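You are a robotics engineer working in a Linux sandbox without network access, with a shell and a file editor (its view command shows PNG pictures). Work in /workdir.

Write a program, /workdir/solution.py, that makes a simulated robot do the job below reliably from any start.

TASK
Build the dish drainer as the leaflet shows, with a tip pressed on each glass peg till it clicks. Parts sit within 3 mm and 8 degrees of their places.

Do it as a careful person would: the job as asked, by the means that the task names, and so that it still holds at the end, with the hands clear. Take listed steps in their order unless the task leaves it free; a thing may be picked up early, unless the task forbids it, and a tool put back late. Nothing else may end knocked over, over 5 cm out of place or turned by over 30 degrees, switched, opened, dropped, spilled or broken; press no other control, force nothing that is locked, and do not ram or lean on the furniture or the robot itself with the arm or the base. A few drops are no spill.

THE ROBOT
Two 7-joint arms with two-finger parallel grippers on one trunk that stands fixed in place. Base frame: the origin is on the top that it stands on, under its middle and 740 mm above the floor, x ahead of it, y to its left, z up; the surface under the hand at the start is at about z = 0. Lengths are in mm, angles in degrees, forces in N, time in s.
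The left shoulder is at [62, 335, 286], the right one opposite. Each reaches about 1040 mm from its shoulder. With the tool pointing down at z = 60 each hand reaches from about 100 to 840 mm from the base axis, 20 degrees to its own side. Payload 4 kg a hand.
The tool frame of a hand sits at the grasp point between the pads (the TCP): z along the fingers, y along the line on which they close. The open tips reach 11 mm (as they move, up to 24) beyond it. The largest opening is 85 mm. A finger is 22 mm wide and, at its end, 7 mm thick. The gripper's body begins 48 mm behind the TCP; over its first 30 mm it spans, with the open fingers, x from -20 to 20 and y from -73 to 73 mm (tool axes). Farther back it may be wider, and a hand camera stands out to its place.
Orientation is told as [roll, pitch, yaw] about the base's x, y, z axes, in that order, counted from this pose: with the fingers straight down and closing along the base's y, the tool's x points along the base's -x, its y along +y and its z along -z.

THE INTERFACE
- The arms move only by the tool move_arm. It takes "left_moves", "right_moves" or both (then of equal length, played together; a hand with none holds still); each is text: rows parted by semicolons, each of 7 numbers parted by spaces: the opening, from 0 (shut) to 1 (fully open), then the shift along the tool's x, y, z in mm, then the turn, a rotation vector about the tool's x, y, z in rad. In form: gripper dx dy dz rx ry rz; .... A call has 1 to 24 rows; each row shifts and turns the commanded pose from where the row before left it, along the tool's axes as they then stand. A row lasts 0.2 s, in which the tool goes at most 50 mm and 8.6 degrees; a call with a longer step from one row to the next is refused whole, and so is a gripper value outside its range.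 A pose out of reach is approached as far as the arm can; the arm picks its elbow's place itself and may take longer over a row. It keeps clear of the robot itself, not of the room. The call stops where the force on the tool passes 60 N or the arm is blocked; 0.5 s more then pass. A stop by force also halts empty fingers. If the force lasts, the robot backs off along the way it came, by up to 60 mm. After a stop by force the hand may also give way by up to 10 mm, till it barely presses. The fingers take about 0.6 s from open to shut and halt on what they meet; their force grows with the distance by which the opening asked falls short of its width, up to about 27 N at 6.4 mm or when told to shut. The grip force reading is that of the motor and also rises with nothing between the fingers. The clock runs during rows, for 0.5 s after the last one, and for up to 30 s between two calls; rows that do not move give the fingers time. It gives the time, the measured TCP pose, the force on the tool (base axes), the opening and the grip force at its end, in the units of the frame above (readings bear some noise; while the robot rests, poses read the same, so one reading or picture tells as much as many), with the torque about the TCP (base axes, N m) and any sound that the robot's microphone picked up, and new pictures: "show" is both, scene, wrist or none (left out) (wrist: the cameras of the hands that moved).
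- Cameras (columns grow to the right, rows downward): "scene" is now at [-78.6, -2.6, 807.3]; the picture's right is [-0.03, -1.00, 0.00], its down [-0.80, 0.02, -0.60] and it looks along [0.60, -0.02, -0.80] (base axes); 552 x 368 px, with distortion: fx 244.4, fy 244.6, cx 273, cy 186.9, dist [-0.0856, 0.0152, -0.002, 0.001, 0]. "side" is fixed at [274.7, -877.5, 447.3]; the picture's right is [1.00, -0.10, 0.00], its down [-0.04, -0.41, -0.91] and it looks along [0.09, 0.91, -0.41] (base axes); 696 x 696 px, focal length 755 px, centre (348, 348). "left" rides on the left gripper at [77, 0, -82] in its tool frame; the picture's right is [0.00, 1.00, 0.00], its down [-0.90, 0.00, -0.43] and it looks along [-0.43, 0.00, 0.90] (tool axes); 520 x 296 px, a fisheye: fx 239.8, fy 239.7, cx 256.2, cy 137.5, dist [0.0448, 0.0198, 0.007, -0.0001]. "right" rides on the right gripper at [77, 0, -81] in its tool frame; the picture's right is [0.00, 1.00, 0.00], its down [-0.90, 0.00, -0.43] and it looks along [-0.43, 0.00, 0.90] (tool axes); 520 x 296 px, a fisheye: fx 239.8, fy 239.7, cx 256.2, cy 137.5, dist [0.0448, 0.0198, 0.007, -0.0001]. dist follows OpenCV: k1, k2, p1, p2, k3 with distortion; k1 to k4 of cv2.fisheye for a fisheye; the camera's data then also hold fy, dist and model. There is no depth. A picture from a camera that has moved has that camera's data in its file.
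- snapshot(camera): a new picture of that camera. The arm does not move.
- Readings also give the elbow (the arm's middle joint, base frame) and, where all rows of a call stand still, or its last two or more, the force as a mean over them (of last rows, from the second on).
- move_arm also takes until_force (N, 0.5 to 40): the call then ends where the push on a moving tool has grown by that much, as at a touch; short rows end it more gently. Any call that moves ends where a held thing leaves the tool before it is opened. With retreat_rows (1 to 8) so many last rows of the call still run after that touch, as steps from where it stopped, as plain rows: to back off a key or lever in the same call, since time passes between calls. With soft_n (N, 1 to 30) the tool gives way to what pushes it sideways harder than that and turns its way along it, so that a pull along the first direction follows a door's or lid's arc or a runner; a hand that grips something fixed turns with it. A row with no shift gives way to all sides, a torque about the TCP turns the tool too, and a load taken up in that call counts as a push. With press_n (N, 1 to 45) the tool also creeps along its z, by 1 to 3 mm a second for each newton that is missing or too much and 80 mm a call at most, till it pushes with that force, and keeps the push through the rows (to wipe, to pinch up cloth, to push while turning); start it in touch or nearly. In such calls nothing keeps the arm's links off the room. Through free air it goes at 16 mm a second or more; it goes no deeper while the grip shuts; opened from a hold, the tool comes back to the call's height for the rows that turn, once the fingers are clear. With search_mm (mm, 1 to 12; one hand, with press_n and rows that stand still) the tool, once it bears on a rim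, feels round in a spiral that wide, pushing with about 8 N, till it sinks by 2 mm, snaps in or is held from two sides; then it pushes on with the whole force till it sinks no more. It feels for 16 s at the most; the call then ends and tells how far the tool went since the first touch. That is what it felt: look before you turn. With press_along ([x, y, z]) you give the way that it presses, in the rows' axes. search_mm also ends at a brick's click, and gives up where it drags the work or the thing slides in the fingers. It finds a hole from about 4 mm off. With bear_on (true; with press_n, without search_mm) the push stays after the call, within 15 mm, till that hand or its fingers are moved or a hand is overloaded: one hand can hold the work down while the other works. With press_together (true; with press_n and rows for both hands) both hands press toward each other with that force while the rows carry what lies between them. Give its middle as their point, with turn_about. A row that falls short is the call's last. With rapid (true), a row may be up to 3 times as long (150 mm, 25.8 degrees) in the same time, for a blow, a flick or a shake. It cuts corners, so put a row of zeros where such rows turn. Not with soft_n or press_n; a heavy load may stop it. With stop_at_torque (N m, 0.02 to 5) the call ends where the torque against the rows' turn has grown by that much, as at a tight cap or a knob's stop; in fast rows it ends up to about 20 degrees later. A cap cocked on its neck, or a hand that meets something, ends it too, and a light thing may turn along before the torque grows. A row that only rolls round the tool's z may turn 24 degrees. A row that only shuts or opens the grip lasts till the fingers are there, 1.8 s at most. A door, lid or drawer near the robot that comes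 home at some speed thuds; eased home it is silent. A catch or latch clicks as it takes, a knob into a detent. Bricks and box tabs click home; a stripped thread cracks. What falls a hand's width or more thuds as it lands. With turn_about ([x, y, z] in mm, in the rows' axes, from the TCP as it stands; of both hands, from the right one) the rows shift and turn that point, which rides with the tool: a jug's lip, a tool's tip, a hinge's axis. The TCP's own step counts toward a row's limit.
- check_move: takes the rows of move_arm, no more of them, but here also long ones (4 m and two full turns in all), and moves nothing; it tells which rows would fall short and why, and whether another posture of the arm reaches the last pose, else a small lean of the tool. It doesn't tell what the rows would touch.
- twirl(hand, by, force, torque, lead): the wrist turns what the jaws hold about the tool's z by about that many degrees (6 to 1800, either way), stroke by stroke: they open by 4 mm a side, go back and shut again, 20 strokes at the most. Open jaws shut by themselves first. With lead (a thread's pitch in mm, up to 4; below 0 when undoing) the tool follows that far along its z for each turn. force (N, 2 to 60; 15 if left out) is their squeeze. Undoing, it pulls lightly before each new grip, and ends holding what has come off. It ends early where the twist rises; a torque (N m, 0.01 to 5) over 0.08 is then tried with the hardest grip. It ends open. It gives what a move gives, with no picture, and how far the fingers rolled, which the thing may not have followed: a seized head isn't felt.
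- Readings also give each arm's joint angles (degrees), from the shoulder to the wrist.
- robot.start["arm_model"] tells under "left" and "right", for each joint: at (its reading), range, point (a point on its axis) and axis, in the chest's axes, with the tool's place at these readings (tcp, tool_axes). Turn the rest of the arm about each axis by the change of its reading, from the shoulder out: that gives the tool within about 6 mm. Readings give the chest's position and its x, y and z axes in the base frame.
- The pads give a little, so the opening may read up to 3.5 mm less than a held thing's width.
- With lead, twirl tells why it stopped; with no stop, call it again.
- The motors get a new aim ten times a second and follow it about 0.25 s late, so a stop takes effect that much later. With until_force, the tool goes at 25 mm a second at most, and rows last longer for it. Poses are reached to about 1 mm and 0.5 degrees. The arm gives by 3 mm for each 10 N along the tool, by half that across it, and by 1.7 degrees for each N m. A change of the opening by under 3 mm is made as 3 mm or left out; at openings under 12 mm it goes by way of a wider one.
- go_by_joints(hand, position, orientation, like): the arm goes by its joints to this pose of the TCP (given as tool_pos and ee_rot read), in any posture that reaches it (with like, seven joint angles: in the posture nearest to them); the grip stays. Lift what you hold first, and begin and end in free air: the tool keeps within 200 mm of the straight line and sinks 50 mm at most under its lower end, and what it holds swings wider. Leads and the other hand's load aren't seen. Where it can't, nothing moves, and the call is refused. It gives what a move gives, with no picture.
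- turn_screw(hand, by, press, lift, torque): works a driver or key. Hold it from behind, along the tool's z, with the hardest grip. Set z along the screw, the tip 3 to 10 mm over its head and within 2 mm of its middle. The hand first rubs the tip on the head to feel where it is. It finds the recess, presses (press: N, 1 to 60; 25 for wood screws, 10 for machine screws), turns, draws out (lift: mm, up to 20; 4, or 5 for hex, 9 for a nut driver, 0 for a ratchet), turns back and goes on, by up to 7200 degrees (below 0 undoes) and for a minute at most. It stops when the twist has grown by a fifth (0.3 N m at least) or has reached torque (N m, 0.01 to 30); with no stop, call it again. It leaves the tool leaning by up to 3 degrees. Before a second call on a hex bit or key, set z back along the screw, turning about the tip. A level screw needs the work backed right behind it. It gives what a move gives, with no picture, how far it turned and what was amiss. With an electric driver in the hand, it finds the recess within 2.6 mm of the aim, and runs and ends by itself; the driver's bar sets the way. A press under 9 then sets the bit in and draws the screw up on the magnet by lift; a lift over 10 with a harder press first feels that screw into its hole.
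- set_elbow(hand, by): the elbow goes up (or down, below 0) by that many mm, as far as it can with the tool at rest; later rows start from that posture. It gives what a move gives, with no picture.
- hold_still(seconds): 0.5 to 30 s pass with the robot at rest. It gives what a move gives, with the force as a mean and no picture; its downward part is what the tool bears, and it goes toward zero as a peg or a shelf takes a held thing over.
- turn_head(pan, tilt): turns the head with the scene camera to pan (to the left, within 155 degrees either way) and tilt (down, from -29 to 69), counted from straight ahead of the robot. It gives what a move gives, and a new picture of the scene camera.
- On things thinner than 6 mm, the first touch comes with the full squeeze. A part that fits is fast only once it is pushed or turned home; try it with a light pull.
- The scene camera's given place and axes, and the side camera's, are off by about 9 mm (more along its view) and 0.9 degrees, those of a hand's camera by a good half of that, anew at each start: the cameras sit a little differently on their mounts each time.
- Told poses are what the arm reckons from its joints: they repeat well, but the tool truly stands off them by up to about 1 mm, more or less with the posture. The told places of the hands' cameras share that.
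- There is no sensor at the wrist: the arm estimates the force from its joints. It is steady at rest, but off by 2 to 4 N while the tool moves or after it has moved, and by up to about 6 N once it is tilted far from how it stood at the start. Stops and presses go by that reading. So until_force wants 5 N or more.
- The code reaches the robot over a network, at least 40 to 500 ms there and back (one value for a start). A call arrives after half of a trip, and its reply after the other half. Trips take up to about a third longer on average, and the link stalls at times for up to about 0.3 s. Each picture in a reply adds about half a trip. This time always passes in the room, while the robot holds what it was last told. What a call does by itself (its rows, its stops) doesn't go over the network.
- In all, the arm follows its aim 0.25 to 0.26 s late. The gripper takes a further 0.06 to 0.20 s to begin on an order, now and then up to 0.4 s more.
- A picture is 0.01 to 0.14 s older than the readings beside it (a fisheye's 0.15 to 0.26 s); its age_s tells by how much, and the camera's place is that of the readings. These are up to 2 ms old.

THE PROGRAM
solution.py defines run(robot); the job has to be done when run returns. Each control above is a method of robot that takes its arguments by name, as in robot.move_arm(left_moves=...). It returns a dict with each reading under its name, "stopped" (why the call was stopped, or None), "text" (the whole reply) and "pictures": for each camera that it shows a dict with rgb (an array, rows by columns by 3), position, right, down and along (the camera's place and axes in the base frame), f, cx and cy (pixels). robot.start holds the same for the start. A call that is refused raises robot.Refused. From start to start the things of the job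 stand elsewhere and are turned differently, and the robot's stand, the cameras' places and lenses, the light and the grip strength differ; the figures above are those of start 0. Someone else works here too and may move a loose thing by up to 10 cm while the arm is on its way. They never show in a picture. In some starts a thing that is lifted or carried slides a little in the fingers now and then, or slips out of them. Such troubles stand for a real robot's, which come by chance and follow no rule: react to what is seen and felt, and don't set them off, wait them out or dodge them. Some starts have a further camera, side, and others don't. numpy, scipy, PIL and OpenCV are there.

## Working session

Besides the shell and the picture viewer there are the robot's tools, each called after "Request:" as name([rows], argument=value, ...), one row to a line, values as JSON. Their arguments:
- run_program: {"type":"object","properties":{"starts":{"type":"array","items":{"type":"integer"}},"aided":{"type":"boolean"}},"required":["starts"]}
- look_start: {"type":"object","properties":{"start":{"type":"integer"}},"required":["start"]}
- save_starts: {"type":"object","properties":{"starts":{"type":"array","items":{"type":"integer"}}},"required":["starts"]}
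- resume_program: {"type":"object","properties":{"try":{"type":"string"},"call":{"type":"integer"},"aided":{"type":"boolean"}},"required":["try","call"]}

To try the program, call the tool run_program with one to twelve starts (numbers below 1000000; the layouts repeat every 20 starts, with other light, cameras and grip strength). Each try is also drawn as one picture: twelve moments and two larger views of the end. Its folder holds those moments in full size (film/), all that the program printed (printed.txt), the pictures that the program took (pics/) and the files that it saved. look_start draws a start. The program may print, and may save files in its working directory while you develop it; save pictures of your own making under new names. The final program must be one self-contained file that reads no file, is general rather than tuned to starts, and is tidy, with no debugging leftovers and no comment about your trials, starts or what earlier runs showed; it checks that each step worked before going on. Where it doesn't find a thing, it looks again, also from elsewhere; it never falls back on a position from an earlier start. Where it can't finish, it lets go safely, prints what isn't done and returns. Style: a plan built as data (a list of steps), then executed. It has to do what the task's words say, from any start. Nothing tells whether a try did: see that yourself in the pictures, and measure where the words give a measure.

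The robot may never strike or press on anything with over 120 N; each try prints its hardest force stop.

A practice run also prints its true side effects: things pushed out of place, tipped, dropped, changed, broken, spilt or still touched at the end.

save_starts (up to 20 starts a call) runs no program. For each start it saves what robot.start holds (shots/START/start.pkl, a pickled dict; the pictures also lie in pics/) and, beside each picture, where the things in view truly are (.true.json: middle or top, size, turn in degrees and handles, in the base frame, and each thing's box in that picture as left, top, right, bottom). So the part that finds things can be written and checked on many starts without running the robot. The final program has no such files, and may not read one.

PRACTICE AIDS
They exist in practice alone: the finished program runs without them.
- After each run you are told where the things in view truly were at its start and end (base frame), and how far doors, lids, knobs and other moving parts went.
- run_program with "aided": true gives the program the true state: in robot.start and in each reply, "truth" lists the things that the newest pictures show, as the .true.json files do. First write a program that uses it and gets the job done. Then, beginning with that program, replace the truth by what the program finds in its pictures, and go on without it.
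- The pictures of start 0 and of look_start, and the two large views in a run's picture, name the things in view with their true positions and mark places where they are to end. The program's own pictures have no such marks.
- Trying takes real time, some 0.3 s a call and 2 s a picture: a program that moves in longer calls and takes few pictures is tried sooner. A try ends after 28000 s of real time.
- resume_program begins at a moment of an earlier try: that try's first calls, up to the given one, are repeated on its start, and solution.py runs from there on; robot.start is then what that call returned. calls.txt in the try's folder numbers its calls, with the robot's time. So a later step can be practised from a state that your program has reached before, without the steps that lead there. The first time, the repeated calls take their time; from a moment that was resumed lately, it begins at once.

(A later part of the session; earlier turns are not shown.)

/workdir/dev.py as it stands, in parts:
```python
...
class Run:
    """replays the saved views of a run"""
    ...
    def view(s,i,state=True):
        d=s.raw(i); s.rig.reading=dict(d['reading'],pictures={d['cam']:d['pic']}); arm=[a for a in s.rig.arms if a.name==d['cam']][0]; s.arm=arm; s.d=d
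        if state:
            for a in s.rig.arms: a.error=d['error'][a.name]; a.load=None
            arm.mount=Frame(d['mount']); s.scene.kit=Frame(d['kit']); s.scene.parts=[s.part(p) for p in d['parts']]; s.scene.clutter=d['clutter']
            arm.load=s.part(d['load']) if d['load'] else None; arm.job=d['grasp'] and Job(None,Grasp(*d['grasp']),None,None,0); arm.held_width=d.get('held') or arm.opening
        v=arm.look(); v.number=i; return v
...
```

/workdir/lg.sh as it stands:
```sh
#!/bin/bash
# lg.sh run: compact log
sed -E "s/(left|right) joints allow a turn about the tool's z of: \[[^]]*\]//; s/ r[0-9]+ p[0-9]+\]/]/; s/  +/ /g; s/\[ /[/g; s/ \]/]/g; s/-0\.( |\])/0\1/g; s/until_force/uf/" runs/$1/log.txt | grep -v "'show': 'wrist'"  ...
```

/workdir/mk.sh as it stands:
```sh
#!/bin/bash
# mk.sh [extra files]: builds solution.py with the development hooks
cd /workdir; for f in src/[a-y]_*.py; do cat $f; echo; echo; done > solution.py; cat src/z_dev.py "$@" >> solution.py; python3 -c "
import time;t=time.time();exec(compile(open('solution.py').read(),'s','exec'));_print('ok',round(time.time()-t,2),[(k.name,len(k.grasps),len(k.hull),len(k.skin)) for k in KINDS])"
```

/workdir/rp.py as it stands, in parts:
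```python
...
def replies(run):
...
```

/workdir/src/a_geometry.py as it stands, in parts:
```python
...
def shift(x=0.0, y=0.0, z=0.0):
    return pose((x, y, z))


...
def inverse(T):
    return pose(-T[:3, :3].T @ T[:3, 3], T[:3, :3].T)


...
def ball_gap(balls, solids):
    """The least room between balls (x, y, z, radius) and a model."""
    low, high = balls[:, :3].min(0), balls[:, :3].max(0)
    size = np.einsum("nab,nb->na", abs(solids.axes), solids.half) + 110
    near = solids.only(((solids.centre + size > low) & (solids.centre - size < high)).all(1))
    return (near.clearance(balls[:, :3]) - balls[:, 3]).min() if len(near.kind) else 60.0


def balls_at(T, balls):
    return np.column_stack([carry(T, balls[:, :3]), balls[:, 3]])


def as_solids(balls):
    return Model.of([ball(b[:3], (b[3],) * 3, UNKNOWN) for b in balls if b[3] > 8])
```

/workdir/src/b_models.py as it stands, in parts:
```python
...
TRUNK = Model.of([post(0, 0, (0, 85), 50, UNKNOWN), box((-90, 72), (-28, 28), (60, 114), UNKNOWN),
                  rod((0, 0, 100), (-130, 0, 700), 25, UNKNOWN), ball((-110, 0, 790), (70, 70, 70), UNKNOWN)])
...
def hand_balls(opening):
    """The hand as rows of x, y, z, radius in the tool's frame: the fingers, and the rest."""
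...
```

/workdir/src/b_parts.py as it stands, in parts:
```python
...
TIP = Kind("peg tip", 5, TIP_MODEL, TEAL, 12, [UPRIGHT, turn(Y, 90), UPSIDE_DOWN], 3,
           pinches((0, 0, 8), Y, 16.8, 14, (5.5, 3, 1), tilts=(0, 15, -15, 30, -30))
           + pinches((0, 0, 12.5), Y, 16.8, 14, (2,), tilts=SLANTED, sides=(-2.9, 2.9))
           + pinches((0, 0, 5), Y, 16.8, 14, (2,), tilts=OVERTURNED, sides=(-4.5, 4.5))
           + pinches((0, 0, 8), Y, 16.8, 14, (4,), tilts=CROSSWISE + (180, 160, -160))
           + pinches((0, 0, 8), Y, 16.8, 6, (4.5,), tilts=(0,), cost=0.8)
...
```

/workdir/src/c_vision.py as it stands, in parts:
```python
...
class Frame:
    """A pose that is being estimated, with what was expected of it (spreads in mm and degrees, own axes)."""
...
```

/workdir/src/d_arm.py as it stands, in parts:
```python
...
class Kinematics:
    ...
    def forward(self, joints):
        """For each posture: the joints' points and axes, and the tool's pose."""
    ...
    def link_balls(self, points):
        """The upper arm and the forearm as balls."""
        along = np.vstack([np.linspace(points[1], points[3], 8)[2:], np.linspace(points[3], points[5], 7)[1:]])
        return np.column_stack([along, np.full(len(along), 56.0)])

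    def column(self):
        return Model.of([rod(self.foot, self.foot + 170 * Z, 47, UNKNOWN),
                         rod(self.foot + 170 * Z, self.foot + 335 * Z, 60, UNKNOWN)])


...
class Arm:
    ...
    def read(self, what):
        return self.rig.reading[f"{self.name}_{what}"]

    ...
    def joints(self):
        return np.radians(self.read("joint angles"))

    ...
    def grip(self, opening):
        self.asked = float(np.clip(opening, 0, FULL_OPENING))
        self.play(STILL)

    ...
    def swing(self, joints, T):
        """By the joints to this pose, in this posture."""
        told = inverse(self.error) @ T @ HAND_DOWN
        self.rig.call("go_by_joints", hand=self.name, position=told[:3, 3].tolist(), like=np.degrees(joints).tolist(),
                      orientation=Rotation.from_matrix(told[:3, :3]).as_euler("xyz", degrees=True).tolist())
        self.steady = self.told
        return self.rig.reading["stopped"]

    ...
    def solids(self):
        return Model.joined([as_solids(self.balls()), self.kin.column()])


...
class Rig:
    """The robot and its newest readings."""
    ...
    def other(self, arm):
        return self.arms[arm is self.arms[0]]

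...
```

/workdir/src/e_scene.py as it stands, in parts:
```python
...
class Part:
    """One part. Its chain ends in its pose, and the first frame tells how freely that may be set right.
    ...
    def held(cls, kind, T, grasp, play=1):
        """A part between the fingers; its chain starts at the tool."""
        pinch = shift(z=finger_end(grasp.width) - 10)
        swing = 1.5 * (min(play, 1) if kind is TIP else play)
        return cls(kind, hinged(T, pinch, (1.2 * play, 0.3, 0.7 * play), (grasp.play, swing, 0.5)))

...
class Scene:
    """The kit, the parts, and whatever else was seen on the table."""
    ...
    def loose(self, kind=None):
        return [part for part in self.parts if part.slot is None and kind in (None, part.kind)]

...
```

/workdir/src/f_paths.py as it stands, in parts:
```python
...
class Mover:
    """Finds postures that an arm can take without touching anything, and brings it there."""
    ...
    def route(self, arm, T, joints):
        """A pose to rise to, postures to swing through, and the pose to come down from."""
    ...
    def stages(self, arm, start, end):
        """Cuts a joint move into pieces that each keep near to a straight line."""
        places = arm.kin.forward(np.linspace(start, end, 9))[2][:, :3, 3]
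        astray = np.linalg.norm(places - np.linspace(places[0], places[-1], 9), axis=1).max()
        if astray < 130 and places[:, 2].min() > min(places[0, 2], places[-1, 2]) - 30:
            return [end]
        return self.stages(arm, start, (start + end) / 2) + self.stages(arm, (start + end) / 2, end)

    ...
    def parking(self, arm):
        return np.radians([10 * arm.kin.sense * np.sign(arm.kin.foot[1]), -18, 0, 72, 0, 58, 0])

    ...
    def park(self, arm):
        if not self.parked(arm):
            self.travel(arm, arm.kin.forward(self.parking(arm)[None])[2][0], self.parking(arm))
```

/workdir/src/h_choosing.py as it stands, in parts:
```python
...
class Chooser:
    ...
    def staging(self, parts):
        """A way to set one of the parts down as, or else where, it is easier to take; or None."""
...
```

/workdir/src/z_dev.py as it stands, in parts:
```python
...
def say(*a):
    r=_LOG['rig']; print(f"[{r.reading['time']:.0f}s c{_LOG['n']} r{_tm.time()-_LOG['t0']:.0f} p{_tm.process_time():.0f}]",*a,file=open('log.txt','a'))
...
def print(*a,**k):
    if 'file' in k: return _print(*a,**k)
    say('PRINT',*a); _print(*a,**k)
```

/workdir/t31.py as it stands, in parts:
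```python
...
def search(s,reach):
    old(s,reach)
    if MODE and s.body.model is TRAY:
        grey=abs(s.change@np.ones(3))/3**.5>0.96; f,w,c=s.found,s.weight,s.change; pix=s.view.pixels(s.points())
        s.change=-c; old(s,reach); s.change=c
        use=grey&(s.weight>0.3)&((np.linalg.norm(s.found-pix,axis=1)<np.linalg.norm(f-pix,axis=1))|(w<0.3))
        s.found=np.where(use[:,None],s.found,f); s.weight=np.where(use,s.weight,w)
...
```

```bash
cd /workdir && ./lg.sh 015_start49 200 | sed -n '/===== tip 5/,/===== rail 1/p' | grep -v " mv \|align" | head -60; ./lg.sh 015_start56 200 | sed -n '/===== tip 5/,/===== rail 1/p' | grep -v " mv \|align" | head -70
```

```text
[651s c271] ===== tip 5
[654s c272] job 0.1s tip[188.6, 16.2, 8.5] tilt90 yaw-176 d212 L0.26 None
[654s c272] job 0.1s tip[188.6, 16.2, 8.5] tilt90 yaw-176 d212 L0.26 None
[654s c272] job 2.3s tip[188.6, 16.2, 8.5] tilt90 yaw-176 d212 L0.26 left g25 cost2.04 pick tilt0 cam4 place tilt0 cam0
[665s c276] view 53 (2.6s) -tip[188.1, 16.1, 8.2] tilt90 yaw-177 d166 L0.26; +tip[188.1, 16.1, 8.2] tilt90 yaw-177 d167 L0.45;
[676s c280] taken w 13.9 load [-0.4 0. -0.1 0. 0.3 0.]
[676s c280] SET_DOWN [328. 152. 49.]
[688s c285] ! move_arm stopped in row 13 (left hand): the force on the tool changed by as much as was asked; the commanded pose now lies on the row's line, as far along as the tool got
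[702s c294] view 55 (2.3s) -tip[326.7, 152.2, 29.5] tilt90 yaw-180 d188 L0.00; +tip[326.6, 152.2, 29.2] tilt90 yaw-180 d190 L0.13;
[713s c298] view 56 (3.3s)
[718s c299] job 0.0s tip[327.0, 152.2, 29.3] tilt90 yaw-181 d189 L0.44 None
[718s c299] job 1.2s tip[327.0, 152.2, 29.3] tilt90 yaw-181 d189 L0.44 right g16 cost3.10 pick tilt45 cam179 place tilt45 cam90
[737s c306] view 57 (2.5s)
[748s c310] taken w 13.9 load [0. 0. -0.2 0. 0.3 0.]
[748s c310] SET_DOWN [356. 135. 47.]
[754s c312] PRINT tip 5: go_by_joints was refused: it found no way there; nothing moved
[754s c312] SET_DOWN [356. 135. 47.]
[756s c313] PRINT tip 5: go_by_joints was refused: it found no way there; nothing moved
[756s c313] SET_DOWN [312. 152. 47.]
[769s c317] ! move_arm stopped in row 18 (right hand): the force on the tool changed by as much as was asked; the commanded pose now lies on the row's line, as far along as the tool got
[787s c327] view 59 (1.3s) -tip[326.5, 152.5, 29.4] tilt90 yaw-1 d188 L0.00; +tip[326.5, 152.4, 28.8] tilt91 yaw-181 d188 L0.11;
[796s c331] view 60 (4.1s) -tip[326.4, 151.9, 28.8] tilt87 yaw-183 d187 L0.11; +tip[326.0, 152.3, 29.3] tilt90 yaw-180 d185 L0.34;
[800s c332] job 0.0s tip[326.0, 152.3, 29.3] tilt90 yaw-180 d185 L0.34 None
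[800s c332] job 0.8s tip[326.0, 152.3, 29.3] tilt90 yaw-180 d185 L0.34 right g16 cost2.36 pick tilt45 cam180 place tilt45 cam90
[811s c337] view 61 (3.2s)
[822s c341] taken w 14.5 load [0.1 0. 0.4 0. 0. 0.]
[822s c341] SET_DOWN [356. 135. 47.]
[828s c343] PRINT tip 5: go_by_joints was refused: it found no way there; nothing moved
[828s c343] SET_DOWN [340. 122. 47.]
[844s c348] ! move_arm stopped in row 18 (right hand): the force on the tool changed by as much as was asked; the commanded pose now lies on the row's line, as far along as the tool got
[861s c357] view 63 (2.2s) -tip[355.6, 121.5, 29.3] tilt90 yaw-2 d188 L0.00; +tip[355.6, 121.6, 29.3] tilt90 yaw-182 d188 L0.19;
[873s c361] view 64 (4.0s)
[878s c362] job 0.1s tip[355.9, 121.3, 29.3] tilt90 yaw-180 d188 L0.32 None
[878s c362] job 1.6s tip[355.9, 121.3, 29.3] tilt90 yaw-180 d188 L0.32 right g16 cost2.78 pick tilt45 cam180 place tilt45 cam90
[894s c367] view 65 (21.0s) -tip[355.2, 121.2, 29.3] tilt90 yaw-180 d166 L0.32; +tip[355.2, 121.2, 29.2] tilt90 yaw-180 d163 L0.57;
[909s c371] taken w 14.5 load [-0.4 0. 0.2 0. -0.2 0.]
[909s c371] SET_DOWN [356. 135. 47.]
[915s c373] PRINT tip 5: go_by_joints was refused: it found no way there; nothing moved
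[915s c373] SET_DOWN [310. 152. 47.]
[933s c378] ! move_arm stopped in row 18 (right hand): the force on the tool changed by as much as was asked; the commanded pose now lies on the row's line, as far along as the tool got
[951s c388] view 67 (1.6s) -tip[327.1, 152.0, 29.3] tilt90 yaw-1 d188 L0.00; +tip[327.2, 151.9, 28.3] tilt91 yaw-181 d189 L0.26;
[954s c389] job 0.1s tip[327.2, 151.9, 28.3] tilt91 yaw-181 d189 L0.26 None
[954s c389] job 1.3s tip[327.2, 151.9, 28.3] tilt91 yaw-181 d189 L0.26 None
[954s c389] PRINT tip 5: no hand gets at a peg tip
[966s c394] view 68 (17.7s)
[979s c398] view 69 (8.1s) -tip[326.1, 152.0, 27.9] tilt88 yaw-182 d189 L0.21; +tip[326.7, 152.6, 29.3] tilt90 yaw-181 d187 L0.40;
[986s c399] job 0.0s tip[326.7, 152.6, 29.3] tilt90 yaw-181 d187 L0.40 None
[986s c399] job 0.9s tip[326.7, 152.6, 29.3] tilt90 yaw-181 d187 L0.40 right g16 cost2.50 pick tilt45 cam179 place tilt45 cam90
[998s c404] view 70 (3.4s)
[1008s c408] taken w 14.5 load [-0.6 0. 0.4 0. 0.1 0.]
[1008s c408] SET_DOWN [356. 135. 47.]
[1014s c410] PRINT tip 5: go_by_joints was refused: it found no way there; nothing moved
[1014s c410] SET_DOWN [340. 122. 47.]
[1030s c415] ! move_arm stopped in row 19 (right hand): the force on the tool changed by as much as was asked; the commanded pose now lies on the row's line, as far along as the tool got
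[1049s c424] view 72 (12.3s) -tip[356.7, 121.9, 29.4] tilt90 yaw-0 d187 L0.00; +tip[356.7, 121.9, 29.4] tilt90 yaw-180 d188 L0.15;
[1062s c428] view 73 (21.1s)
[1074s c429] job 0.0s tip[356.5, 121.8, 29.4] tilt90 yaw-181 d188 L0.35 None
[1074s c429] job 1.2s tip[356.5, 121.8, 29.4] tilt90 yaw-181 d188 L0.35 right g19 cost2.75 pick tilt45 cam-1 place tilt45 cam-90
[1084s c434] view 74 (7.2s) -tip[356.3, 121.9, 29.4] tilt90 yaw-180 d168 L0.35; +tip[356.3, 121.9, 29.4] tilt90 yaw-180 d168 L0.49;
[1098s c438] taken w 14.5 load [0.4 0. 0 0. 0.1 0.]
[568s c270] ===== tip 5
[570s c271] job 0.0s tip[180.0, -150.3, 11.4] tilt180 yaw0 d184 L0.51 None
[570s c271] job 0.0s tip[180.0, -150.3, 11.4] tilt180 yaw0 d184 L0.51 None
[570s c271] job 0.6s tip[180.0, -150.3, 11.4] tilt180 yaw0 d184 L0.51 left g35 cost2.85 pick tilt45 cam-120 place tilt45 cam-90
[584s c276] view 52 (1.0s)
[592s c280] taken w 14.4 load [-0.1 0. -0.5 0. 0.1 0.]
[592s c280] SET_DOWN [357. 84. 49.]
[594s c281] PRINT tip 5: go_by_joints was refused: it found no way there; nothing moved
[594s c281] SET_DOWN [191. -133. 28.]
[603s c285] ! move_arm stopped in row 18 (left hand): the force on the tool changed by as much as was asked; the commanded pose now lies on the row's line, as far along as the tool got
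[621s c295] view 54 (2.1s)
[625s c296] job 0.0s tip[179.3, -148.9, 11.1] tilt179 yaw60 d185 L0.40 None
[625s c296] job 0.0s tip[179.3, -148.9, 11.1] tilt179 yaw60 d185 L0.40 None
[625s c296] job 1.1s tip[179.3, -148.9, 11.1] tilt179 yaw60 d185 L0.40 left g35 cost2.88 pick tilt46 cam-120 place tilt45 cam-90
[639s c302] view 55 (1.2s)
[647s c306] taken w 14.0 load [-0.4 0. 0.7 0. -0.3 0.]
[647s c306] SET_DOWN [357. 84. 49.]
[649s c307] PRINT tip 5: go_by_joints was refused: it found no way there; nothing moved
[649s c307] SET_DOWN [190. -132. 29.]
[658s c311] ! move_arm stopped in row 19 (left hand): the force on the tool changed by as much as was asked; the commanded pose now lies on the row's line, as far along as the tool got
[677s c321] view 57 (2.0s)
[680s c322] job 0.0s tip[178.5, -148.6, 10.9] tilt179 yaw63 d182 L0.29 None
[680s c322] job 0.0s tip[178.5, -148.6, 10.9] tilt179 yaw63 d182 L0.29 None
[680s c322] job 1.6s tip[178.5, -148.6, 10.9] tilt179 yaw63 d182 L0.29 left g35 cost2.83 pick tilt46 cam-117 place tilt45 cam-90
[695s c328] view 58 (2.4s)
[703s c332] taken w 14.0 load [-0.2 0. 0.4 0. -0.2 0.]
[703s c332] SET_DOWN [357. 84. 49.]
[705s c333] PRINT tip 5: go_by_joints was refused: it found no way there; nothing moved
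[705s c333] SET_DOWN [190. -131. 28.]
[714s c337] ! move_arm stopped in row 20 (left hand): the force on the tool changed by as much as was asked; the commanded pose now lies on the row's line, as far along as the tool got
[735s c348] view 60 (2.3s) -tip[178.6, -149.1, 10.8] tilt179 yaw55 d186 L0.00; +tip[179.1, -149.3, 11.3] tilt180 yaw0 d186 L0.29;
[739s c349] job 0.0s tip[179.1, -149.3, 11.3] tilt180 yaw0 d186 L0.29 None
[739s c349] job 0.0s tip[179.1, -149.3, 11.3] tilt180 yaw0 d186 L0.29 None
[739s c349] job 0.7s tip[179.1, -149.3, 11.3] tilt180 yaw0 d186 L0.29 left g35 cost2.90 pick tilt45 cam-120 place tilt45 cam-90
[753s c355] view 61 (1.6s)
[762s c359] taken w 13.7 load [0.2 0. -0.5 0. -0.1 0.]
[762s c359] SET_DOWN [357. 84. 49.]
[764s c360] PRINT tip 5: go_by_joints was refused: it found no way there; nothing moved
[764s c360] SET_DOWN [190. -132. 28.]
[774s c364] ! move_arm stopped in row 19 (left hand): the force on the tool changed by as much as was asked; the commanded pose now lies on the row's line, as far along as the tool got
[790s c373] view 63 (4.9s)
[795s c374] job 0.0s tip[181.0, -148.5, 11.2] tilt180 yaw58 d184 L0.47 None
[795s c374] job 0.0s tip[181.0, -148.5, 11.2] tilt180 yaw58 d184 L0.47 None
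[795s c374] job 1.3s tip[181.0, -148.5, 11.2] tilt180 yaw58 d184 L0.47 left g35 cost2.77 pick tilt45 cam-122 place tilt45 cam-90
[809s c380] view 64 (5.0s)
[819s c384] taken w 13.7 load [-0.2 0. 0.1 0. -0.1 0.]
[819s c384] SET_DOWN [357. 84. 49.]
[821s c385] PRINT tip 5: go_by_joints was refused: it found no way there; nothing moved
[821s c385] SET_DOWN [191. -132. 28.]
[830s c389] ! move_arm stopped in row 19 (left hand): the force on the tool changed by as much as was asked; the commanded pose now lies on the row's line, as far along as the tool got
[847s c399] view 66 (4.4s)
[853s c400] job 0.0s tip[181.0, -148.3, 11.0] tilt179 yaw60 d185 L0.39 None
[853s c400] job 0.0s tip[181.0, -148.3, 11.0] tilt179 yaw60 d185 L0.39 None
[853s c400] job 0.7s tip[181.0, -148.3, 11.0] tilt179 yaw60 d185 L0.39 left g35 cost2.89 pick tilt46 cam-120 place tilt45 cam-90
[867s c406] view 67 (1.6s)
[876s c410] taken w 13.7 load [0.4 0. 0.1 0. 0.1 0.]
[876s c410] SET_DOWN [357. 84. 49.]
[878s c411] PRINT tip 5: go_by_joints was refused: it found no way there; nothing moved
[878s c411] SET_DOWN [193. -131. 28.]
[887s c415] ! move_arm stopped in row 18 (left hand): the force on the tool changed by as much as was asked; the commanded pose now lies on the row's line, as far along as the tool got
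[906s c425] view 69 (4.0s) -tip[182.0, -148.3, 10.9] tilt179 yaw68 d184 L0.00; +tip[181.6, -148.2, 11.3] tilt180 yaw-0 d184 L0.23;
[918s c429] view 70 (1.4s) -tip[182.3, -148.8, 11.3] tilt180 yaw0 d183 L0.23; +tip[182.3, -148.8, 11.3] tilt180 yaw0 d184 L0.45;
[920s c430] job 0.0s tip[182.3, -148.8, 11.3] tilt180 yaw0 d184 L0.45 None
[920s c430] job 0.1s tip[182.3, -148.8, 11.3] tilt180 yaw0 d184 L0.45 None
[920s c430] job 1.6s tip[182.3, -148.8, 11.3] tilt180 yaw0 d184 L0.45 left g35 cost2.76 pick tilt45 cam-120 place tilt45 cam-90
[933s c436] view 71 (6.1s)
[946s c440] taken w 13.7 load [-0.3 0. -0.9 0. -0.1 0.]
[946s c440] SET_DOWN [357. 84. 49.]
[961s c446] ! move_arm stopped in row 14 (left hand): the force on the tool changed by as much as was asked; the commanded pose now lies on the row's line, as far along as the tool got
[975s c455] view 73 (5.4s) -tip[358.8, 99.8, 30.0] tilt90 yaw-269 d183 L0.00; +tip[358.6, 99.9, 29.7] tilt90 yaw-268 d183 L0.16;
```

```bash
cd /workdir && grep -n "refused" -i runs/015_start56/calls.txt | head -5 | cut -c1-500; tail -3 runs/015_start56/calls.txt | cut -c1-300; ls runs/015_start56
```

```text
1045 2246.4 s move_arm
1046 2254.0 s go_by_joints
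1047 2255.0 s move_arm
calls.txt
film
film.png
log.txt
pics
printed.txt
replies.txt
solution.py
start.pkl
views
```

```bash
cd /workdir && export OMP_NUM_THREADS=1 OPENBLAS_NUM_THREADS=1 && cat >> dev.py <<'EOF'
def reading_at(R,n):
    txt=open(R.run+'/replies.txt').read().split(f'--- {n} ')[1].split('\n--- ')[0]; rd=dict(R.rig.reading)
    for l in txt.split('\n'):
        k,_,x=l.partition(': ')
        if k in rd and k!='text':
            try: rd[k]=eval(x)
            except Exception: pass
    R.rig.reading=rd
    for a in R.rig.arms: a.steady=a.told
    return txt.split('\n')[0]
def tc(T): return f"{T[:3,3].round().tolist()} tilt{np.degrees(np.arccos(-T[2,2].clip(-1,1))):.0f} cam{np.degrees(np.arctan2(T[1,0],T[0,0])):.0f}"
EOF
cat > t37.py <<'EOF'
from dev import *
for run,vi,n0,n1 in [('015_start56',52,280,281),('015_start49',57,310,312),('015_start49',61,341,343)]:
    R=Run(run); v=R.view(vi); arm=R.arm; sc=R.scene; mv=R.mover; ch=Chooser(R.rig,sc,mv)
    tip=sc.loose(TIP)[0]; reading_at(R,n0-7); j=ch.staging([tip]); print(run,j.pick.arm.name,tc(j.pick.path[1][0]),tc(j.place.path[1][0]))
    reading_at(R,n0); sc.parts.remove(tip); arm.load=Part.held(TIP,inverse(j.grasp.T),j.grasp); arm.job=j
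    up,ps,down=mv.route(arm,j.place.path[0][0],j.place.joints[0])
    print(' up',tc(up),'down',tc(down)); print(' ',np.degrees(ps[0]).round())
    for a,b in zip(ps,ps[1:]):
        for q in mv.stages(arm,a,b): print(' ->',np.degrees(q).round(),tc(arm.kin.forward(q[None])[2][0]))
    for n in range(n0,n1+1): print(n,reading_at(R,n)[:30],np.degrees(arm.joints).round(),tc(arm.T))
    print(np.degrees(arm.kin.limits).round().tolist())
    print('other',np.degrees(R.rig.other(arm).joints).round())
    for q in np.linspace(ps[-2],ps[-1],6):
        P,_,T=arm.kin.forward(q[None]); hb=balls_at(T[0],np.vstack(hand_balls(20))); lb=arm.kin.link_balls(P[0])
        print('    ',tc(T[0]),'trunk',round(ball_gap(hb,TRUNK)),round(ball_gap(lb,TRUNK)),'cols',[round(ball_gap(hb,a.kin.column())) for a in R.rig.arms],'other',round(ball_gap(np.vstack([hb,lb]),R.rig.other(arm).solids())), 'own',round(ball_gap(hb[-40:-5],as_solids(lb[:8]))))
EOF
python3 t37.py
```

```text
015_start56 left [189.0, -134.0, 29.0] tilt45 cam-120 [357.0, 84.0, 49.0] tilt45 cam-90
 up [190.0, -132.0, 190.0] tilt46 cam-120 down [357.0, 84.0, 265.0] tilt45 cam-90
  [ 29.  29. -27. 119. 117. -34. -57.]
 -> [ 45.  34.  -9.  97.  68.  35. -11.] [560.0, -69.0, 205.0] tilt43 cam-95
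 -> [ 62.  39.   9.  75.  20. 103.  34.] [357.0, 84.0, 265.0] tilt45 cam-90
280 move_arm {'left_moves': '0.000 [ 29.  48. -27. 123.  87. -24. -16.] [190.0, -132.0, 69.0] tilt46 cam-120
281 move_arm {'left_moves': '0.000 [ 34.  28. -20. 119. 113. -37. -54.] [190.0, -133.0, 190.0] tilt46 cam-120
[[-175.0, 175.0], [-126.0, 126.0], [-175.0, 175.0], [2.0, 145.0], [-175.0, 175.0], [-117.0, 117.0], [-175.0, 175.0]]
other [ -9. -18.   1.  73.   0.  57.   0.]
     [190.0, -132.0, 190.0] tilt46 cam-120 trunk 144 271 cols [60, 152] other 152 own 60
     [388.0, -179.0, 188.0] tilt43 cam-119 trunk 60 264 cols [60, 60] other 229 own 60
     [529.0, -120.0, 199.0] tilt43 cam-104 trunk 60 256 cols [60, 60] other 314 own 60
     [561.0, -16.0, 210.0] tilt42 cam-87 trunk 60 244 cols [60, 60] other 60 own 120
     [488.0, 63.0, 225.0] tilt41 cam-78 trunk 60 228 cols [60, 60] other 60 own 102
     [357.0, 84.0, 265.0] tilt45 cam-90 trunk 60 209 cols [60, 60] other 60 own 80
015_start49 right [311.0, 152.0, 47.0] tilt45 cam179 [356.0, 135.0, 47.0] tilt45 cam90
 up [313.0, 152.0, 149.0] tilt45 cam180 down [356.0, 135.0, 149.0] tilt45 cam90
  [85. 41. -2. 97. 60. 57. 52.]
 -> [ 56.  38.  -9. 107.  74.  17.   4.] [382.0, 169.0, 103.0] tilt32 cam135
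 -> [ 28.  34. -16. 117.  89. -24. -44.] [356.0, 135.0, 149.0] tilt45 cam90
310 move_arm {'right_moves': '0.00 [86. 48. -0. 99. 64. 52. 44.] [313.0, 152.0, 86.0] tilt45 cam180
311 move_arm {'right_moves': '0.00 [84. 41. -3. 97. 60. 58. 52.] [312.0, 152.0, 149.0] tilt45 cam180
312 go_by_joints {'hand': 'right', [ 57.  38.  -9. 107.  74.  16.   4.] [381.0, 169.0, 104.0] tilt32 cam135
[[-175.0, 175.0], [-126.0, 126.0], [-175.0, 175.0], [2.0, 145.0], [-175.0, 175.0], [-117.0, 117.0], [-175.0, 175.0]]
other [-10. -18.  -0.  72.   1.  58.  -0.]
     [313.0, 152.0, 149.0] tilt45 cam180 trunk 146 98 cols [83, 60] other 67 own 60
     [353.0, 165.0, 121.0] tilt38 cam156 trunk 60 154 cols [127, 60] other 119 own 60
     [376.0, 170.0, 106.0] tilt33 cam141 trunk 60 206 cols [60, 60] other 164 own 60
     [383.0, 166.0, 105.0] tilt32 cam129 trunk 60 239 cols [60, 60] other 195 own 60
     [376.0, 154.0, 119.0] tilt37 cam114 trunk 60 258 cols [60, 60] other 233 own 60
     [356.0, 135.0, 149.0] tilt45 cam90 trunk 60 272 cols [60, 60] other 382 own 60
015_start49 right [310.0, 152.0, 47.0] tilt45 cam180 [356.0, 135.0, 47.0] tilt45 cam90
 up [309.0, 152.0, 149.0] tilt45 cam179 down [356.0, 135.0, 149.0] tilt45 cam90
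  [95. 41. 13. 97. 50. 50. 59.]
 -> [ 61.  38.  -2. 107.  69.  13.   7.] [388.0, 166.0, 100.0] tilt32 cam134
 -> [ 28.  34. -16. 117.  89. -24. -44.] [356.0, 135.0, 149.0] tilt45 cam90
341 move_arm {'right_moves': '0.00 [96. 48. 15. 99. 52. 44. 52.] [309.0, 152.0, 87.0] tilt45 cam179
342 move_arm {'right_moves': '0.00 [94. 41. 13. 97. 50. 51. 59.] [310.0, 152.0, 149.0] tilt45 cam179
343 go_by_joints {'hand': 'right', [ 61.  38.  -2. 107.  68.  14.   9.] [388.0, 166.0, 100.0] tilt32 cam134
[[-175.0, 175.0], [-126.0, 126.0], [-175.0, 175.0], [2.0, 145.0], [-175.0, 175.0], [-117.0, 117.0], [-175.0, 175.0]]
other [-10. -18.  -0.  72.   1.  58.  -0.]
     [309.0, 152.0, 149.0] tilt45 cam179 trunk 146 67 cols [81, 60] other 66 own 60
     [356.0, 164.0, 120.0] tilt38 cam155 trunk 60 134 cols [129, 60] other 118 own 60
     [382.0, 167.0, 103.0] tilt33 cam140 trunk 60 191 cols [60, 60] other 169 own 60
     [389.0, 164.0, 101.0] tilt32 cam128 trunk 60 230 cols [60, 60] other 200 own 60
     [379.0, 153.0, 116.0] tilt37 cam114 trunk 60 255 cols [60, 60] other 236 own 60
     [356.0, 135.0, 149.0] tilt45 cam90 trunk 60 272 cols [60, 60] other 382 own 60
```

```bash
cd /workdir && cat > t38.py <<'EOF'
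import glob,re,numpy as np
np.set_printoptions(suppress=True,linewidth=200)
n=0
for f in sorted(glob.glob('runs/015_*/replies.txt')):
    prev={}; pp={}
    for blk in open(f).read().split('--- ')[1:]:
        head=blk.split('\n')[0]
        J={a:np.array(eval(re.search(a+r'_joint angles: (.*)',blk).group(1))) for a in ('left','right')}
        P={a:np.array(eval(re.search(a+r'_tool_pos: (.*)',blk).group(1))) for a in ('left','right')}
        if 'go_by_joints' in head and prev:
            a='left' if "'left'" in head else 'right'; n+=1
            if prev[a][5]*J[a][5]<0 or J[a][5]<20: print(f[9:16],head.split()[0],a,prev[a].round().astype(int),J[a].round().astype(int),pp[a].round(),P[a].round())
        prev=J; pp=P
print(n)
EOF
python3 t38.py | head -70
```

```text
start40 216 left [34 31  1 90  0 60 27] [ 60  29 -21 113  22   0  -6] [464.  72. 172.] [ 158. -245.  181.]
start40 222 left [ 65  32 -14 115  26  -6 -11] [71 52 -3 56 -2 57 18] [ 160. -245.  146.] [ 248. -354.  145.]
start41 493 left [ 64  23  -5 120  37  35  80] [ 63  18  13 129  -8  16   1] [291.   4. 133.] [309.  19. 133.]
start44 288 left [ 69  38 -10  78   2  47  14] [ 66  34 -14 113  21  -6  -7] [ 206. -287.  185.] [ 153. -259.  135.]
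start44 294 left [ 67  33 -14 113  20  -5  -7] [  79   45   12   71  -24   56 -120] [ 153. -260.  145.] [ 186. -297.  146.]
start45 275 left [ 51  28   1 106  -1  46 -49] [ 48  18  -7 128  16  17 -23] [328.   2. 131.] [308.  19. 134.]
start45 413 right [ 84  28   1 127  72  47  35] [ 45  28  -7 128  80   6   6] [315.   2. 150.] [349.   4.  83.]
start45 439 right [ 78  29  -2 126  75  46  36] [ 40  28  -8 129  84   5   6] [339.   2. 151.] [369. -15.  85.]
start45 471 right [ 84  28   0 127  72  47  34] [ 47  28  -5 129  83   5   2] [309.   1. 150.] [346.   5.  84.]
start45 543 left [ 22  10 -12  91   3  28   8] [ 55  38 -22 109  11  -3  10] [586.  -1. 454.] [ 203. -268.  135.]
start45 548 left [ 55  38 -22 109   7  -2  14] [24 10 -9 91  1 28  9] [ 203. -271.  136.] [587.  -1. 456.]
start45 596 left [ 84  32   5 120  70  45  41] [ 49  30   1 125  81   2   7] [342. -35. 149.] [379. -14.  84.]
start45 643 left [ 74  29  -6 125  75  48  36] [ 43  29 -10 127  85   8   0] [342.   1. 149.] [357. -11.  85.]
start45 670 left [ 84  31   4 121  70  45  41] [ 45  30  -5 126  82   5   6] [338. -27. 149.] [376. -12.  85.]
start45 697 left [  68   50    3   66  -24   59 -100] [ 49  35 -32 106  47   7 -25] [ 225. -299.  131.] [ 200. -272.  178.]
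start45 718 left [  68   50    2   65  -23   60 -101] [ 49  35 -32 106  47   7 -25] [ 226. -299.  131.] [ 200. -271.  179.]
start49 145 right [32 34 -9 84  6 62 17] [ 60  20 -10 124  -9  20  29] [465. -17. 176.] [182.  68. 134.]
start49 312 right [84 41 -3 97 60 58 52] [ 57  38  -9 107  74  16   4] [312. 152. 149.] [381. 169. 104.]
start49 343 right [94 41 13 97 50 51 59] [ 61  38  -2 107  68  14   9] [310. 152. 149.] [388. 166. 100.]
start49 373 right [ 79  38  -5 103  64  54  50] [ 54  36  -9 110  75  14   4] [339. 120. 150.] [381. 149. 103.]
start49 410 right [90 41  6 97 54 53 55] [ 60  37  -3 107  70  14   6] [311. 153. 150.] [385. 168. 103.]
start49 441 right [  49   34  -17  106   13   31 -109] [   4   39  -53  114  -19    8 -112] [284. 110. 105.] [355. 134. 194.]
start49 451 right [   0   47  -54  120  -18   -1 -106] [  25   40  -26  111  -20   16 -114] [356. 106. 137.] [348.  99.  84.]
start49 870 left [  37   26   10   98  -11   54 -112] [ 52  48 -26  78  10  20  18] [445.  78. 179.] [ 284. -379.  169.]
start49 877 left [ 11   9   1 109  -1  67  -9] [ 86  22  -9 128 -26 -11  25] [373. 270. 246.] [  45. -179.  169.]
start49 879 left [ 86  22  -9 128 -26 -11  25] [ 43   2   0 100 -14  23  13] [  45. -179.  169.] [464. -76. 464.]
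start54 289 left [ 51  32 -22 103  10  31  13] [ 34  32 -30 131  28 -20   6] [ 230. -168.  145.] [ 227. -142.  143.]
start56 273 left [ 33  37   5  64 -16  87 -57] [ 34  28  -3  89  53  19 -61] [479.   5. 261.] [677. -31. 333.]
start56 274 left [ 34  28  -3  89  53  19 -61] [ 35  17 -12 115 124 -50 -68] [677. -31. 333.] [ 205. -107.  259.]
start56 282 left [ 34  28 -20 119 113 -37 -54] [ 44  32  -6 121 101 -40 -40] [ 190. -133.  190.] [ 190. -133.  144.]
start56 292 left [ 41  32  -6 122 105 -40 -40] [ 57  33  -2 109  48   4 -76] [ 204. -110.  135.] [ 384. -178.  141.]
start56 299 left [  72   32    1   94   -6   52 -112] [ 56  29  -2 108  48   2 -76] [ 190. -140.  144.] [ 403. -193.  196.]
start56 300 left [ 56  29  -2 108  48   2 -76] [ 39  26  -5 121 111 -46 -48] [ 403. -193.  196.] [ 206. -106.  190.]
start56 308 left [ 42  27  -7 119 109 -44 -50] [ 43  32  -7 122  99 -40 -37] [ 190. -133.  190.] [ 189. -133.  145.]
start56 318 left [ 40  26  -6 121 110 -43 -48] [ 66  31  -3 108  65   4  14] [ 205. -108.  180.] [ 300. -236.  171.]
start56 325 left [90 34 -4 95 27 55 71] [ 65  29  -4 109  66   6  13] [ 146. -149.  145.] [ 302. -226.  178.]
start56 326 left [ 65  29  -4 109  66   6  13] [ 37  24 -10 124 108 -41 -48] [ 302. -226.  178.] [ 201. -104.  189.]
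start56 334 left [ 37  26 -15 121 106 -38 -50] [ 42  32  -8 124  95 -39 -35] [ 190. -133.  191.] [ 189. -132.  145.]
start56 344 left [ 38  26  -6 124 105 -44 -42] [ 53  38  -4  91  49  24 -33] [ 204. -104.  180.] [ 505. -182.  178.]
start56 353 left [ 51  40  -7  89  49  27 -31] [ 34  32 -14 123 107 -38 -40] [ 502. -176.  153.] [ 204. -106.  145.]
start56 361 left [ 40  18 -10 114 121 -48 -68] [ 43  32  -6 122 100 -40 -38] [ 190. -133.  260.] [ 190. -132.  144.]
start56 371 left [ 41  32  -6 123 104 -40 -38] [ 54  27 -23 114  14  23   4] [ 204. -109.  135.] [ 180. -126.  133.]
start56 377 left [ 52  26 -25 113  13  26   6] [ 48  29 -12 117  62 -10 -18] [ 181. -127.  146.] [ 301. -190.  167.]
start56 378 left [ 48  29 -12 117  62 -10 -18] [ 41  32  -3 121 106 -45 -38] [ 301. -190.  167.] [ 208. -106.  144.]
start56 386 left [ 44  27  -5 118 110 -45 -50] [ 43  32  -7 122 100 -40 -38] [ 192. -134.  190.] [ 191. -133.  145.]
start56 396 left [ 40  32  -7 124 102 -40 -36] [ 58  33  -1 110  46   4 -72] [ 204. -107.  135.] [ 385. -166.  135.]
start56 403 left [  73   32    2   95   -8   51 -111] [ 57  29   0 108  48   2 -76] [ 190. -139.  145.] [ 407. -192.  196.]
start56 404 left [ 57  29   0 108  48   2 -76] [ 39  26  -5 121 111 -46 -47] [ 407. -192.  196.] [ 206. -105.  189.]
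start56 412 left [ 41  27  -8 119 109 -43 -49] [ 42  33  -7 122  99 -41 -37] [ 192. -132.  190.] [ 192. -131.  145.]
start56 422 left [ 40  26  -5 121 111 -44 -48] [ 66  31  -2 108  72   4   8] [ 206. -107.  181.] [ 303. -238.  173.]
start56 980 right [ 35   4 -17  86  -1  80   5] [ -7  28 -79 125  44  10 -11] [300. -12. 402.] [236. 114. 263.]
1504
```

```bash
cd /workdir && cat > exp/e9.py <<'EOF'
def run(robot):
    rig=Rig(robot); sc=Scene(rig); sc.kit=Frame(shift(385,60)); mv=Mover(rig,sc); L,Rt=rig.arms
    FK=lambda arm,q: arm.kin.forward(np.radians(q)[None])[2][0]
    def go(arm,q,tag=''):
        try: arm.swing(np.radians(q),FK(arm,q)); say(tag,'ok',np.round(q),'->',np.degrees(arm.joints).round(),arm.T[:3,3].round(),f"t{rig.reading['time']:.0f}"); return True
        except Setback as e: say(tag,'REFUSED',np.round(q),FK(arm,q)[:3,3].round(),e); return False
    def steps(arm,q,n,tag):
        a=np.degrees(arm.joints)
        for k in range(1,n+1): go(arm,a+(np.array(q)-a)*k/n,f'{tag} {k}/{n}')
    mv.park(L); mv.park(Rt); L.grip(14); Rt.grip(14)
    A=np.array([84,30,-3,97,60,58,52.]); M=np.array([57,30,-9,107,74,16,4.]); B=np.array([28,34,-16,117,89,-24,-44.])
    steps(Rt,A,3,'toA'); go(Rt,M,'M'); go(Rt,B,'B'); steps(Rt,B,4,'B'); steps(Rt,B+(0,-8,0,0,0,0,0),1,'Bhigh')
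    steps(Rt,np.degrees(mv.parking(Rt)),5,'park')
    A=np.array([34,24,-20,119,113,-37,-54.]); B=np.array([45,30,-9,97,68,35,-11.])
    steps(L,[34,20,-3,89,53,19,-61],3,'pre'); steps(L,A,3,'toA'); go(L,B,'B'); steps(L,B,4,'B')
EOF
./mk.sh exp/e9.py
```

```text
ok 1.44 [('glass peg', 25, 120, 8), ('peg tip', 45, 68, 10), ('bamboo rail', 135, 304, 88), ('plate hoop', 26, 360, 40), ('cutlery pot', 42, 1404, 70), ('pot divider', 43, 156, 23)]
```

Request:
run_program(starts=[56], aided=true)

```text
start 56: the program ran to its end; ended at 65 s after 30 calls; force stops 0; side effects: none; picture: runs/016_start56/film.png
truly, at the start (base frame, mm): bamboo rail middle [177.0, 187.0, 11.0], turned 98.0 degrees; bamboo rail middle [287.0, 462.0, 22.0], turned -82.0 degrees; plate hoop middle [415.0, 442.0, 60.0], turned -90.0 degrees; plate hoop middle [415.0, 408.0, 60.0], turned -90.0 degrees; plate hoop middle [415.0, 374.0, 60.0], turned -90.0 degrees; plate hoop middle [415.0, 340.0, 60.0], turned -90.0 degrees; plate hoop middle [415.0, 306.0, 60.0], turned -90.0 degrees; plate hoop middle [415.0, 272.0, 60.0], turned -90.0 degrees; glass peg middle [463.0, -140.0, 60.0], turned -90.0 degrees; glass peg middle [463.0, -187.0, 60.0], turned -90.0 degrees; glass peg middle [463.0, -234.0, 60.0], turned -90.0 degrees; glass peg middle [463.0, -281.0, 60.0], turned -90.0 degrees; glass peg middle [463.0, -328.0, 60.0], turned -90.0 degrees; cutlery pot middle [317.0, -185.0, 50.0], turned -1.0 degrees; pot divider middle [358.0, -285.0, 58.0], turned -90.0 degrees; peg tip middle [179.0, -150.0, 10.0], turned -153.0 degrees
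truly, at the end (base frame, mm): bamboo rail middle [177.0, 187.0, 11.0], turned 98.0 degrees; bamboo rail middle [287.0, 462.0, 22.0], turned -82.0 degrees; plate hoop middle [415.0, 442.0, 60.0], turned -90.0 degrees; plate hoop middle [415.0, 408.0, 60.0], turned -90.0 degrees; plate hoop middle [415.0, 374.0, 60.0], turned -90.0 degrees; plate hoop middle [415.0, 340.0, 60.0], turned -90.0 degrees; plate hoop middle [415.0, 306.0, 60.0], turned -90.0 degrees; plate hoop middle [415.0, 272.0, 60.0], turned -90.0 degrees; glass peg middle [463.0, -140.0, 60.0], turned -90.0 degrees; glass peg middle [463.0, -187.0, 60.0], turned -90.0 degrees; glass peg middle [463.0, -234.0, 60.0], turned -90.0 degrees; glass peg middle [463.0, -281.0, 60.0], turned -90.0 degrees; glass peg middle [463.0, -328.0, 60.0], turned -90.0 degrees; cutlery pot middle [317.0, -185.0, 50.0], turned -1.0 degrees; pot divider middle [358.0, -285.0, 58.0], turned -90.0 degrees; peg tip middle [179.0, -150.0, 10.0], turned -153.0 degrees
```

```bash
cd /workdir && ./lg.sh 016_start56 220
```

```text
[21s c5] toA 1/3 ok [21. -2. -1. 80. 20. 58. 17.] -> [18. -2. -4. 80. 20. 58. 18.] [559. -221. 561.] t21
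[24s c6] toA 2/3 ok [52. 14. -2. 89. 40. 58. 35.] -> [50. 14. -5. 88. 41. 59. 34.] [501. -1. 391.] t24
[26s c7] toA 3/3 ok [84. 30. -3. 97. 60. 58. 52.] -> [83. 30. -4. 97. 61. 59. 52.] [315. 169. 251.] t26
[29s c8] M ok [57. 30. -9. 107. 74. 16. 4.] -> [58. 30. -8. 107. 74. 16. 4.] [386. 190. 185.] t29
[32s c9] B ok [28. 34. -16. 117. 89. -24. -44.] -> [26. 34. -18. 117. 90. -23. -44.] [356. 131. 146.] t32
[33s c10] B 1/4 ok [27. 34. -18. 117. 89. -23. -44.] -> [26. 34. -18. 117. 90. -23. -44.] [356. 131. 146.] t33
[34s c11] B 2/4 ok [27. 34. -17. 117. 89. -23. -44.] -> [26. 34. -18. 117. 90. -23. -44.] [356. 131. 146.] t34
[35s c12] B 3/4 ok [28. 34. -16. 117. 89. -24. -44.] -> [26. 34. -18. 117. 90. -23. -44.] [356. 131. 146.] t35
[36s c13] B 4/4 ok [28. 34. -16. 117. 89. -24. -44.] -> [26. 34. -18. 117. 90. -23. -44.] [356. 131. 146.] t36
[37s c14] Bhigh 1/1 ok [28. 26. -16. 117. 89. -24. -44.] -> [27. 26. -17. 117. 90. -24. -44.] [369. 138. 214.] t37
[39s c15] park 1/5 ok [20. 17. -14. 108. 72. -7. -35.] -> [19. 17. -14. 108. 74. -8. -38.] [577. 43. 347.] t39
[40s c16] park 2/5 ok [12. 8. -10. 99. 54. 9. -27.] -> [13. 8. -10. 99. 51. 9. -24.] [670. -125. 490.] t40
[42s c17] park 3/5 ok [5. 0 -7. 90. 36. 25. -18.] -> [6. 0 -6. 90. 36. 25. -18.] [654. -285. 603.] t42
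[44s c18] park 4/5 ok [-3. -9. -3. 81. 18. 42. -9.] -> [-1. -9. -2. 81. 18. 42. -9.] [573. -381. 686.] t44
[46s c19] park 5/5 ok [-10. -18. 0. 72. 0. 58. 0.] -> [-9. -18. 0. 72. 1. 58. -1.] [465. -400. 755.] t46
[48s c20] pre 1/3 ok [4. -5. -1. 78. 17. 45. -20.] -> [2. -5. -3. 78. 17. 45. -20.] [596. 344. 667.] t48
[50s c21] pre 2/3 ok [19. 7. -2. 83. 35. 32. -41.] -> [18. 7. -3. 83. 35. 32. -41.] [680. 191. 561.] t50
[52s c22] pre 3/3 ok [34. 20. -3. 89. 53. 19. -61.] -> [36. 20. 0. 89. 52. 19. -61.] [667. -22. 425.] t52
[53s c23] toA 1/3 ok [36. 21. -7. 99. 72. 0. -58.] -> [35. 21. -7. 99. 67. 0. -53.] [575. -127. 364.] t53
[55s c24] toA 2/3 ok [35. 23. -13. 109. 93. -18. -56.] -> [34. 23. -15. 109. 91. -18. -55.] [401. -185. 281.] t55
[57s c25] toA 3/3 ok [34. 24. -20. 119. 113. -37. -54.] -> [35. 24. -19. 120. 112. -37. -53.] [187. -138. 215.] t57
[62s c26] B ok [45. 30. -9. 97. 68. 35. -11.] -> [45. 30. -9. 97. 68. 35. -11.] [564. -68. 246.] t62
[63s c27] B 1/4 ok [45. 30. -9. 97. 68. 35. -11.] -> [45. 30. -9. 97. 68. 35. -11.] [565. -68. 246.] t63
[63s c28] B 2/4 ok [45. 30. -9. 97. 68. 35. -11.] -> [45. 30. -9. 97. 68. 35. -11.] [565. -68. 246.] t63
[64s c29] B 3/4 ok [45. 30. -9. 97. 68. 35. -11.] -> [45. 30. -9. 97. 68. 35. -11.] [565. -68. 246.] t64
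[65s c30] B 4/4 ok [45. 30. -9. 97. 68. 35. -11.] -> [45. 30. -9. 97. 68. 35. -11.] [565. -68. 246.] t65
```

```bash
cd /workdir && for s in 40 41 42 43 44 45 46 47 48 49 54 56; do grep "camera" runs/015_start$s/log.txt | sed -E 's/  +/ /g; s/^\[[^]]*\]//' | cut -c1-200; done
```

```text
 camera left True [-2.87 3.3 -5.74 -0.1 -0.23 -0.05] kit [385.28 10.13 0.03 -0.07 0.05 0.03] err [-0. 0. -0. 0. 0. 0.]
 camera right True [-4.51 -1.54 5.48 0.45 0.26 -0.17] kit [385.28 10.13 0.03 -0.07 0.05 0.03] err [-1.11 0.25 0.19 0.01 0.01 -0. ]
 camera left True [-1.76 2.16 -3.13 0.66 0.12 -0.13] kit [385.47 -38.79 0.08 0.1 0.05 -0.06] err [ 0. -0. -0. 0. 0. 0.]
 camera right True [ 0.58 -2.71 -4.59 -0.2 0.44 0.26] kit [385.47 -38.79 0.08 0.1 0.05 -0.06] err [-0.37 1.07 -0.44 0.02 0. -0.05]
 camera left True [ 5.57 -3.23 12.31 -0.14 0.21 0.03] kit [336.11 10.47 -0.09 -0.03 0.06 -0.01] err [ 0. 0. -0. 0. 0. 0.]
 camera right True [-4.43 -1.89 -3.6 0.34 0.1 0.03] kit [336.11 10.47 -0.09 -0.03 0.06 -0.01] err [ 0.03 0.72 -0.45 0. 0.02 -0.05]
 camera left True [-3.22 4.58 5.15 0.06 -0.24 0.21] kit [385.93 259.87 -0.34 -0.05 0.06 -0.01] err [-0. -0. 0. 0. 0. 0.]
 camera right True [ 0.85 0.19 -3.38 0.23 -0.67 0.16] kit [385.93 259.87 -0.34 -0.05 0.06 -0.01] err [-0.13 0.03 -0.47 0.04 0.06 -0.02]
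 camera left True [-2.02 3.39 -4.32 0.03 0.22 0.33] kit [385.67 59.91 0.32 0.02 -0.04 -0.02] err [0. 0. 0. 0. 0. 0.]
 camera right True [ 2.76 -0.93 3.47 0.15 -0.02 -0.41] kit [385.67 59.91 0.32 0.02 -0.04 -0.02] err [-0.49 -0.39 0.25 -0.02 -0.03 0.03]
 camera left True [-4.99 -2.49 -5.05 0.48 -0.47 -0.33] kit [385.2 -39.58 -0.71 -0.06 0.25 -0.15] err [-0. 0. -0. 0. 0. 0.]
 camera right True [ 2.96 3.4 8.02 0.01 -0.62 -0.1 ] kit [385.2 -39.58 -0.71 -0.06 0.25 -0.15] err [-0.09 0.97 -0.25 -0.02 0.06 -0.12]
 camera left True [-2.14 3.25 -8.59 -0.26 -0.46 -0.23] kit [385.77 60.35 0.23 -0.03 0.02 -0.04] err [ 0. 0. -0. 0. 0. 0.]
 camera right True [ 4.8 0.11 -1.37 0.11 -0.42 0.15] kit [385.77 60.35 0.23 -0.03 0.02 -0.04] err [-0.06 0.32 -0.33 0.02 -0.01 -0.05]
 camera left True [ 5.13 3.96 -7.24 -0.49 0.25 0.12] kit [335.97 60.38 0.13 -0.01 -0.01 -0.07] err [ 0. -0. -0. 0. 0. 0.]
 camera right True [ 5.04 3.19 -9.42 -0.06 -0.28 -0.44] kit [335.97 60.38 0.13 -0.01 -0.01 -0.07] err [-0.06 0.32 -0.16 -0.03 0.01 -0.04]
 camera left True [ 1.45 -0.32 -1.89 -0.28 0.25 0.75] kit [385.97 -39.42 -0.23 0.01 0.01 0.05] err [0. 0. 0. 0. 0. 0.]
 camera right True [ 4.17 0.16 0.32 -0.61 -0.09 -0.07] kit [385.97 -39.42 -0.23 0.01 0.01 0.05] err [ 0.38 0.43 -1.39 0.01 0.05 -0.15]
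 camera left True [ 4.46 -1. 0.38 0.3 0.25 -0.3 ] kit [385.75 110.06 -0.02 -0.02 0.01 0. ] err [-0. 0. 0. 0. 0. 0.]
 camera right True [ 2.72 -1.14 1.24 -0.42 -0.1 -0.53] kit [385.75 110.06 -0.02 -0.02 0.01 0. ] err [-0.26 0.11 -0.38 -0.01 0.01 -0.03]
 camera left True [ 4.8 8. -3.01 0.46 0.45 0.08] kit [385.72 259.93 -0.06 -0.05 0.01 -0.08] err [0. 0. 0. 0. 0. 0.]
 camera right True [ -8.84 -2.03 -10.22 0.38 0.48 -0.05] kit [385.72 259.93 -0.06 -0.05 0.01 -0.08] err [-0.39 0.22 -0.41 -0.01 -0.03 -0.02]
 camera left True [-0.6 3. 4.81 0.35 0.58 -0.09] kit [386.68 59.14 0.63 -0.23 -0.03 0.16] err [ 0. -0. 0. 0. 0. 0.]
 camera right True [-5.51 -2.13 5.14 -0.03 0.08 -0.33] kit [386.68 59.14 0.63 -0.23 -0.03 0.16] err [ 0.7 -1.43 0.6 -0.04 -0.03 0.12]
```

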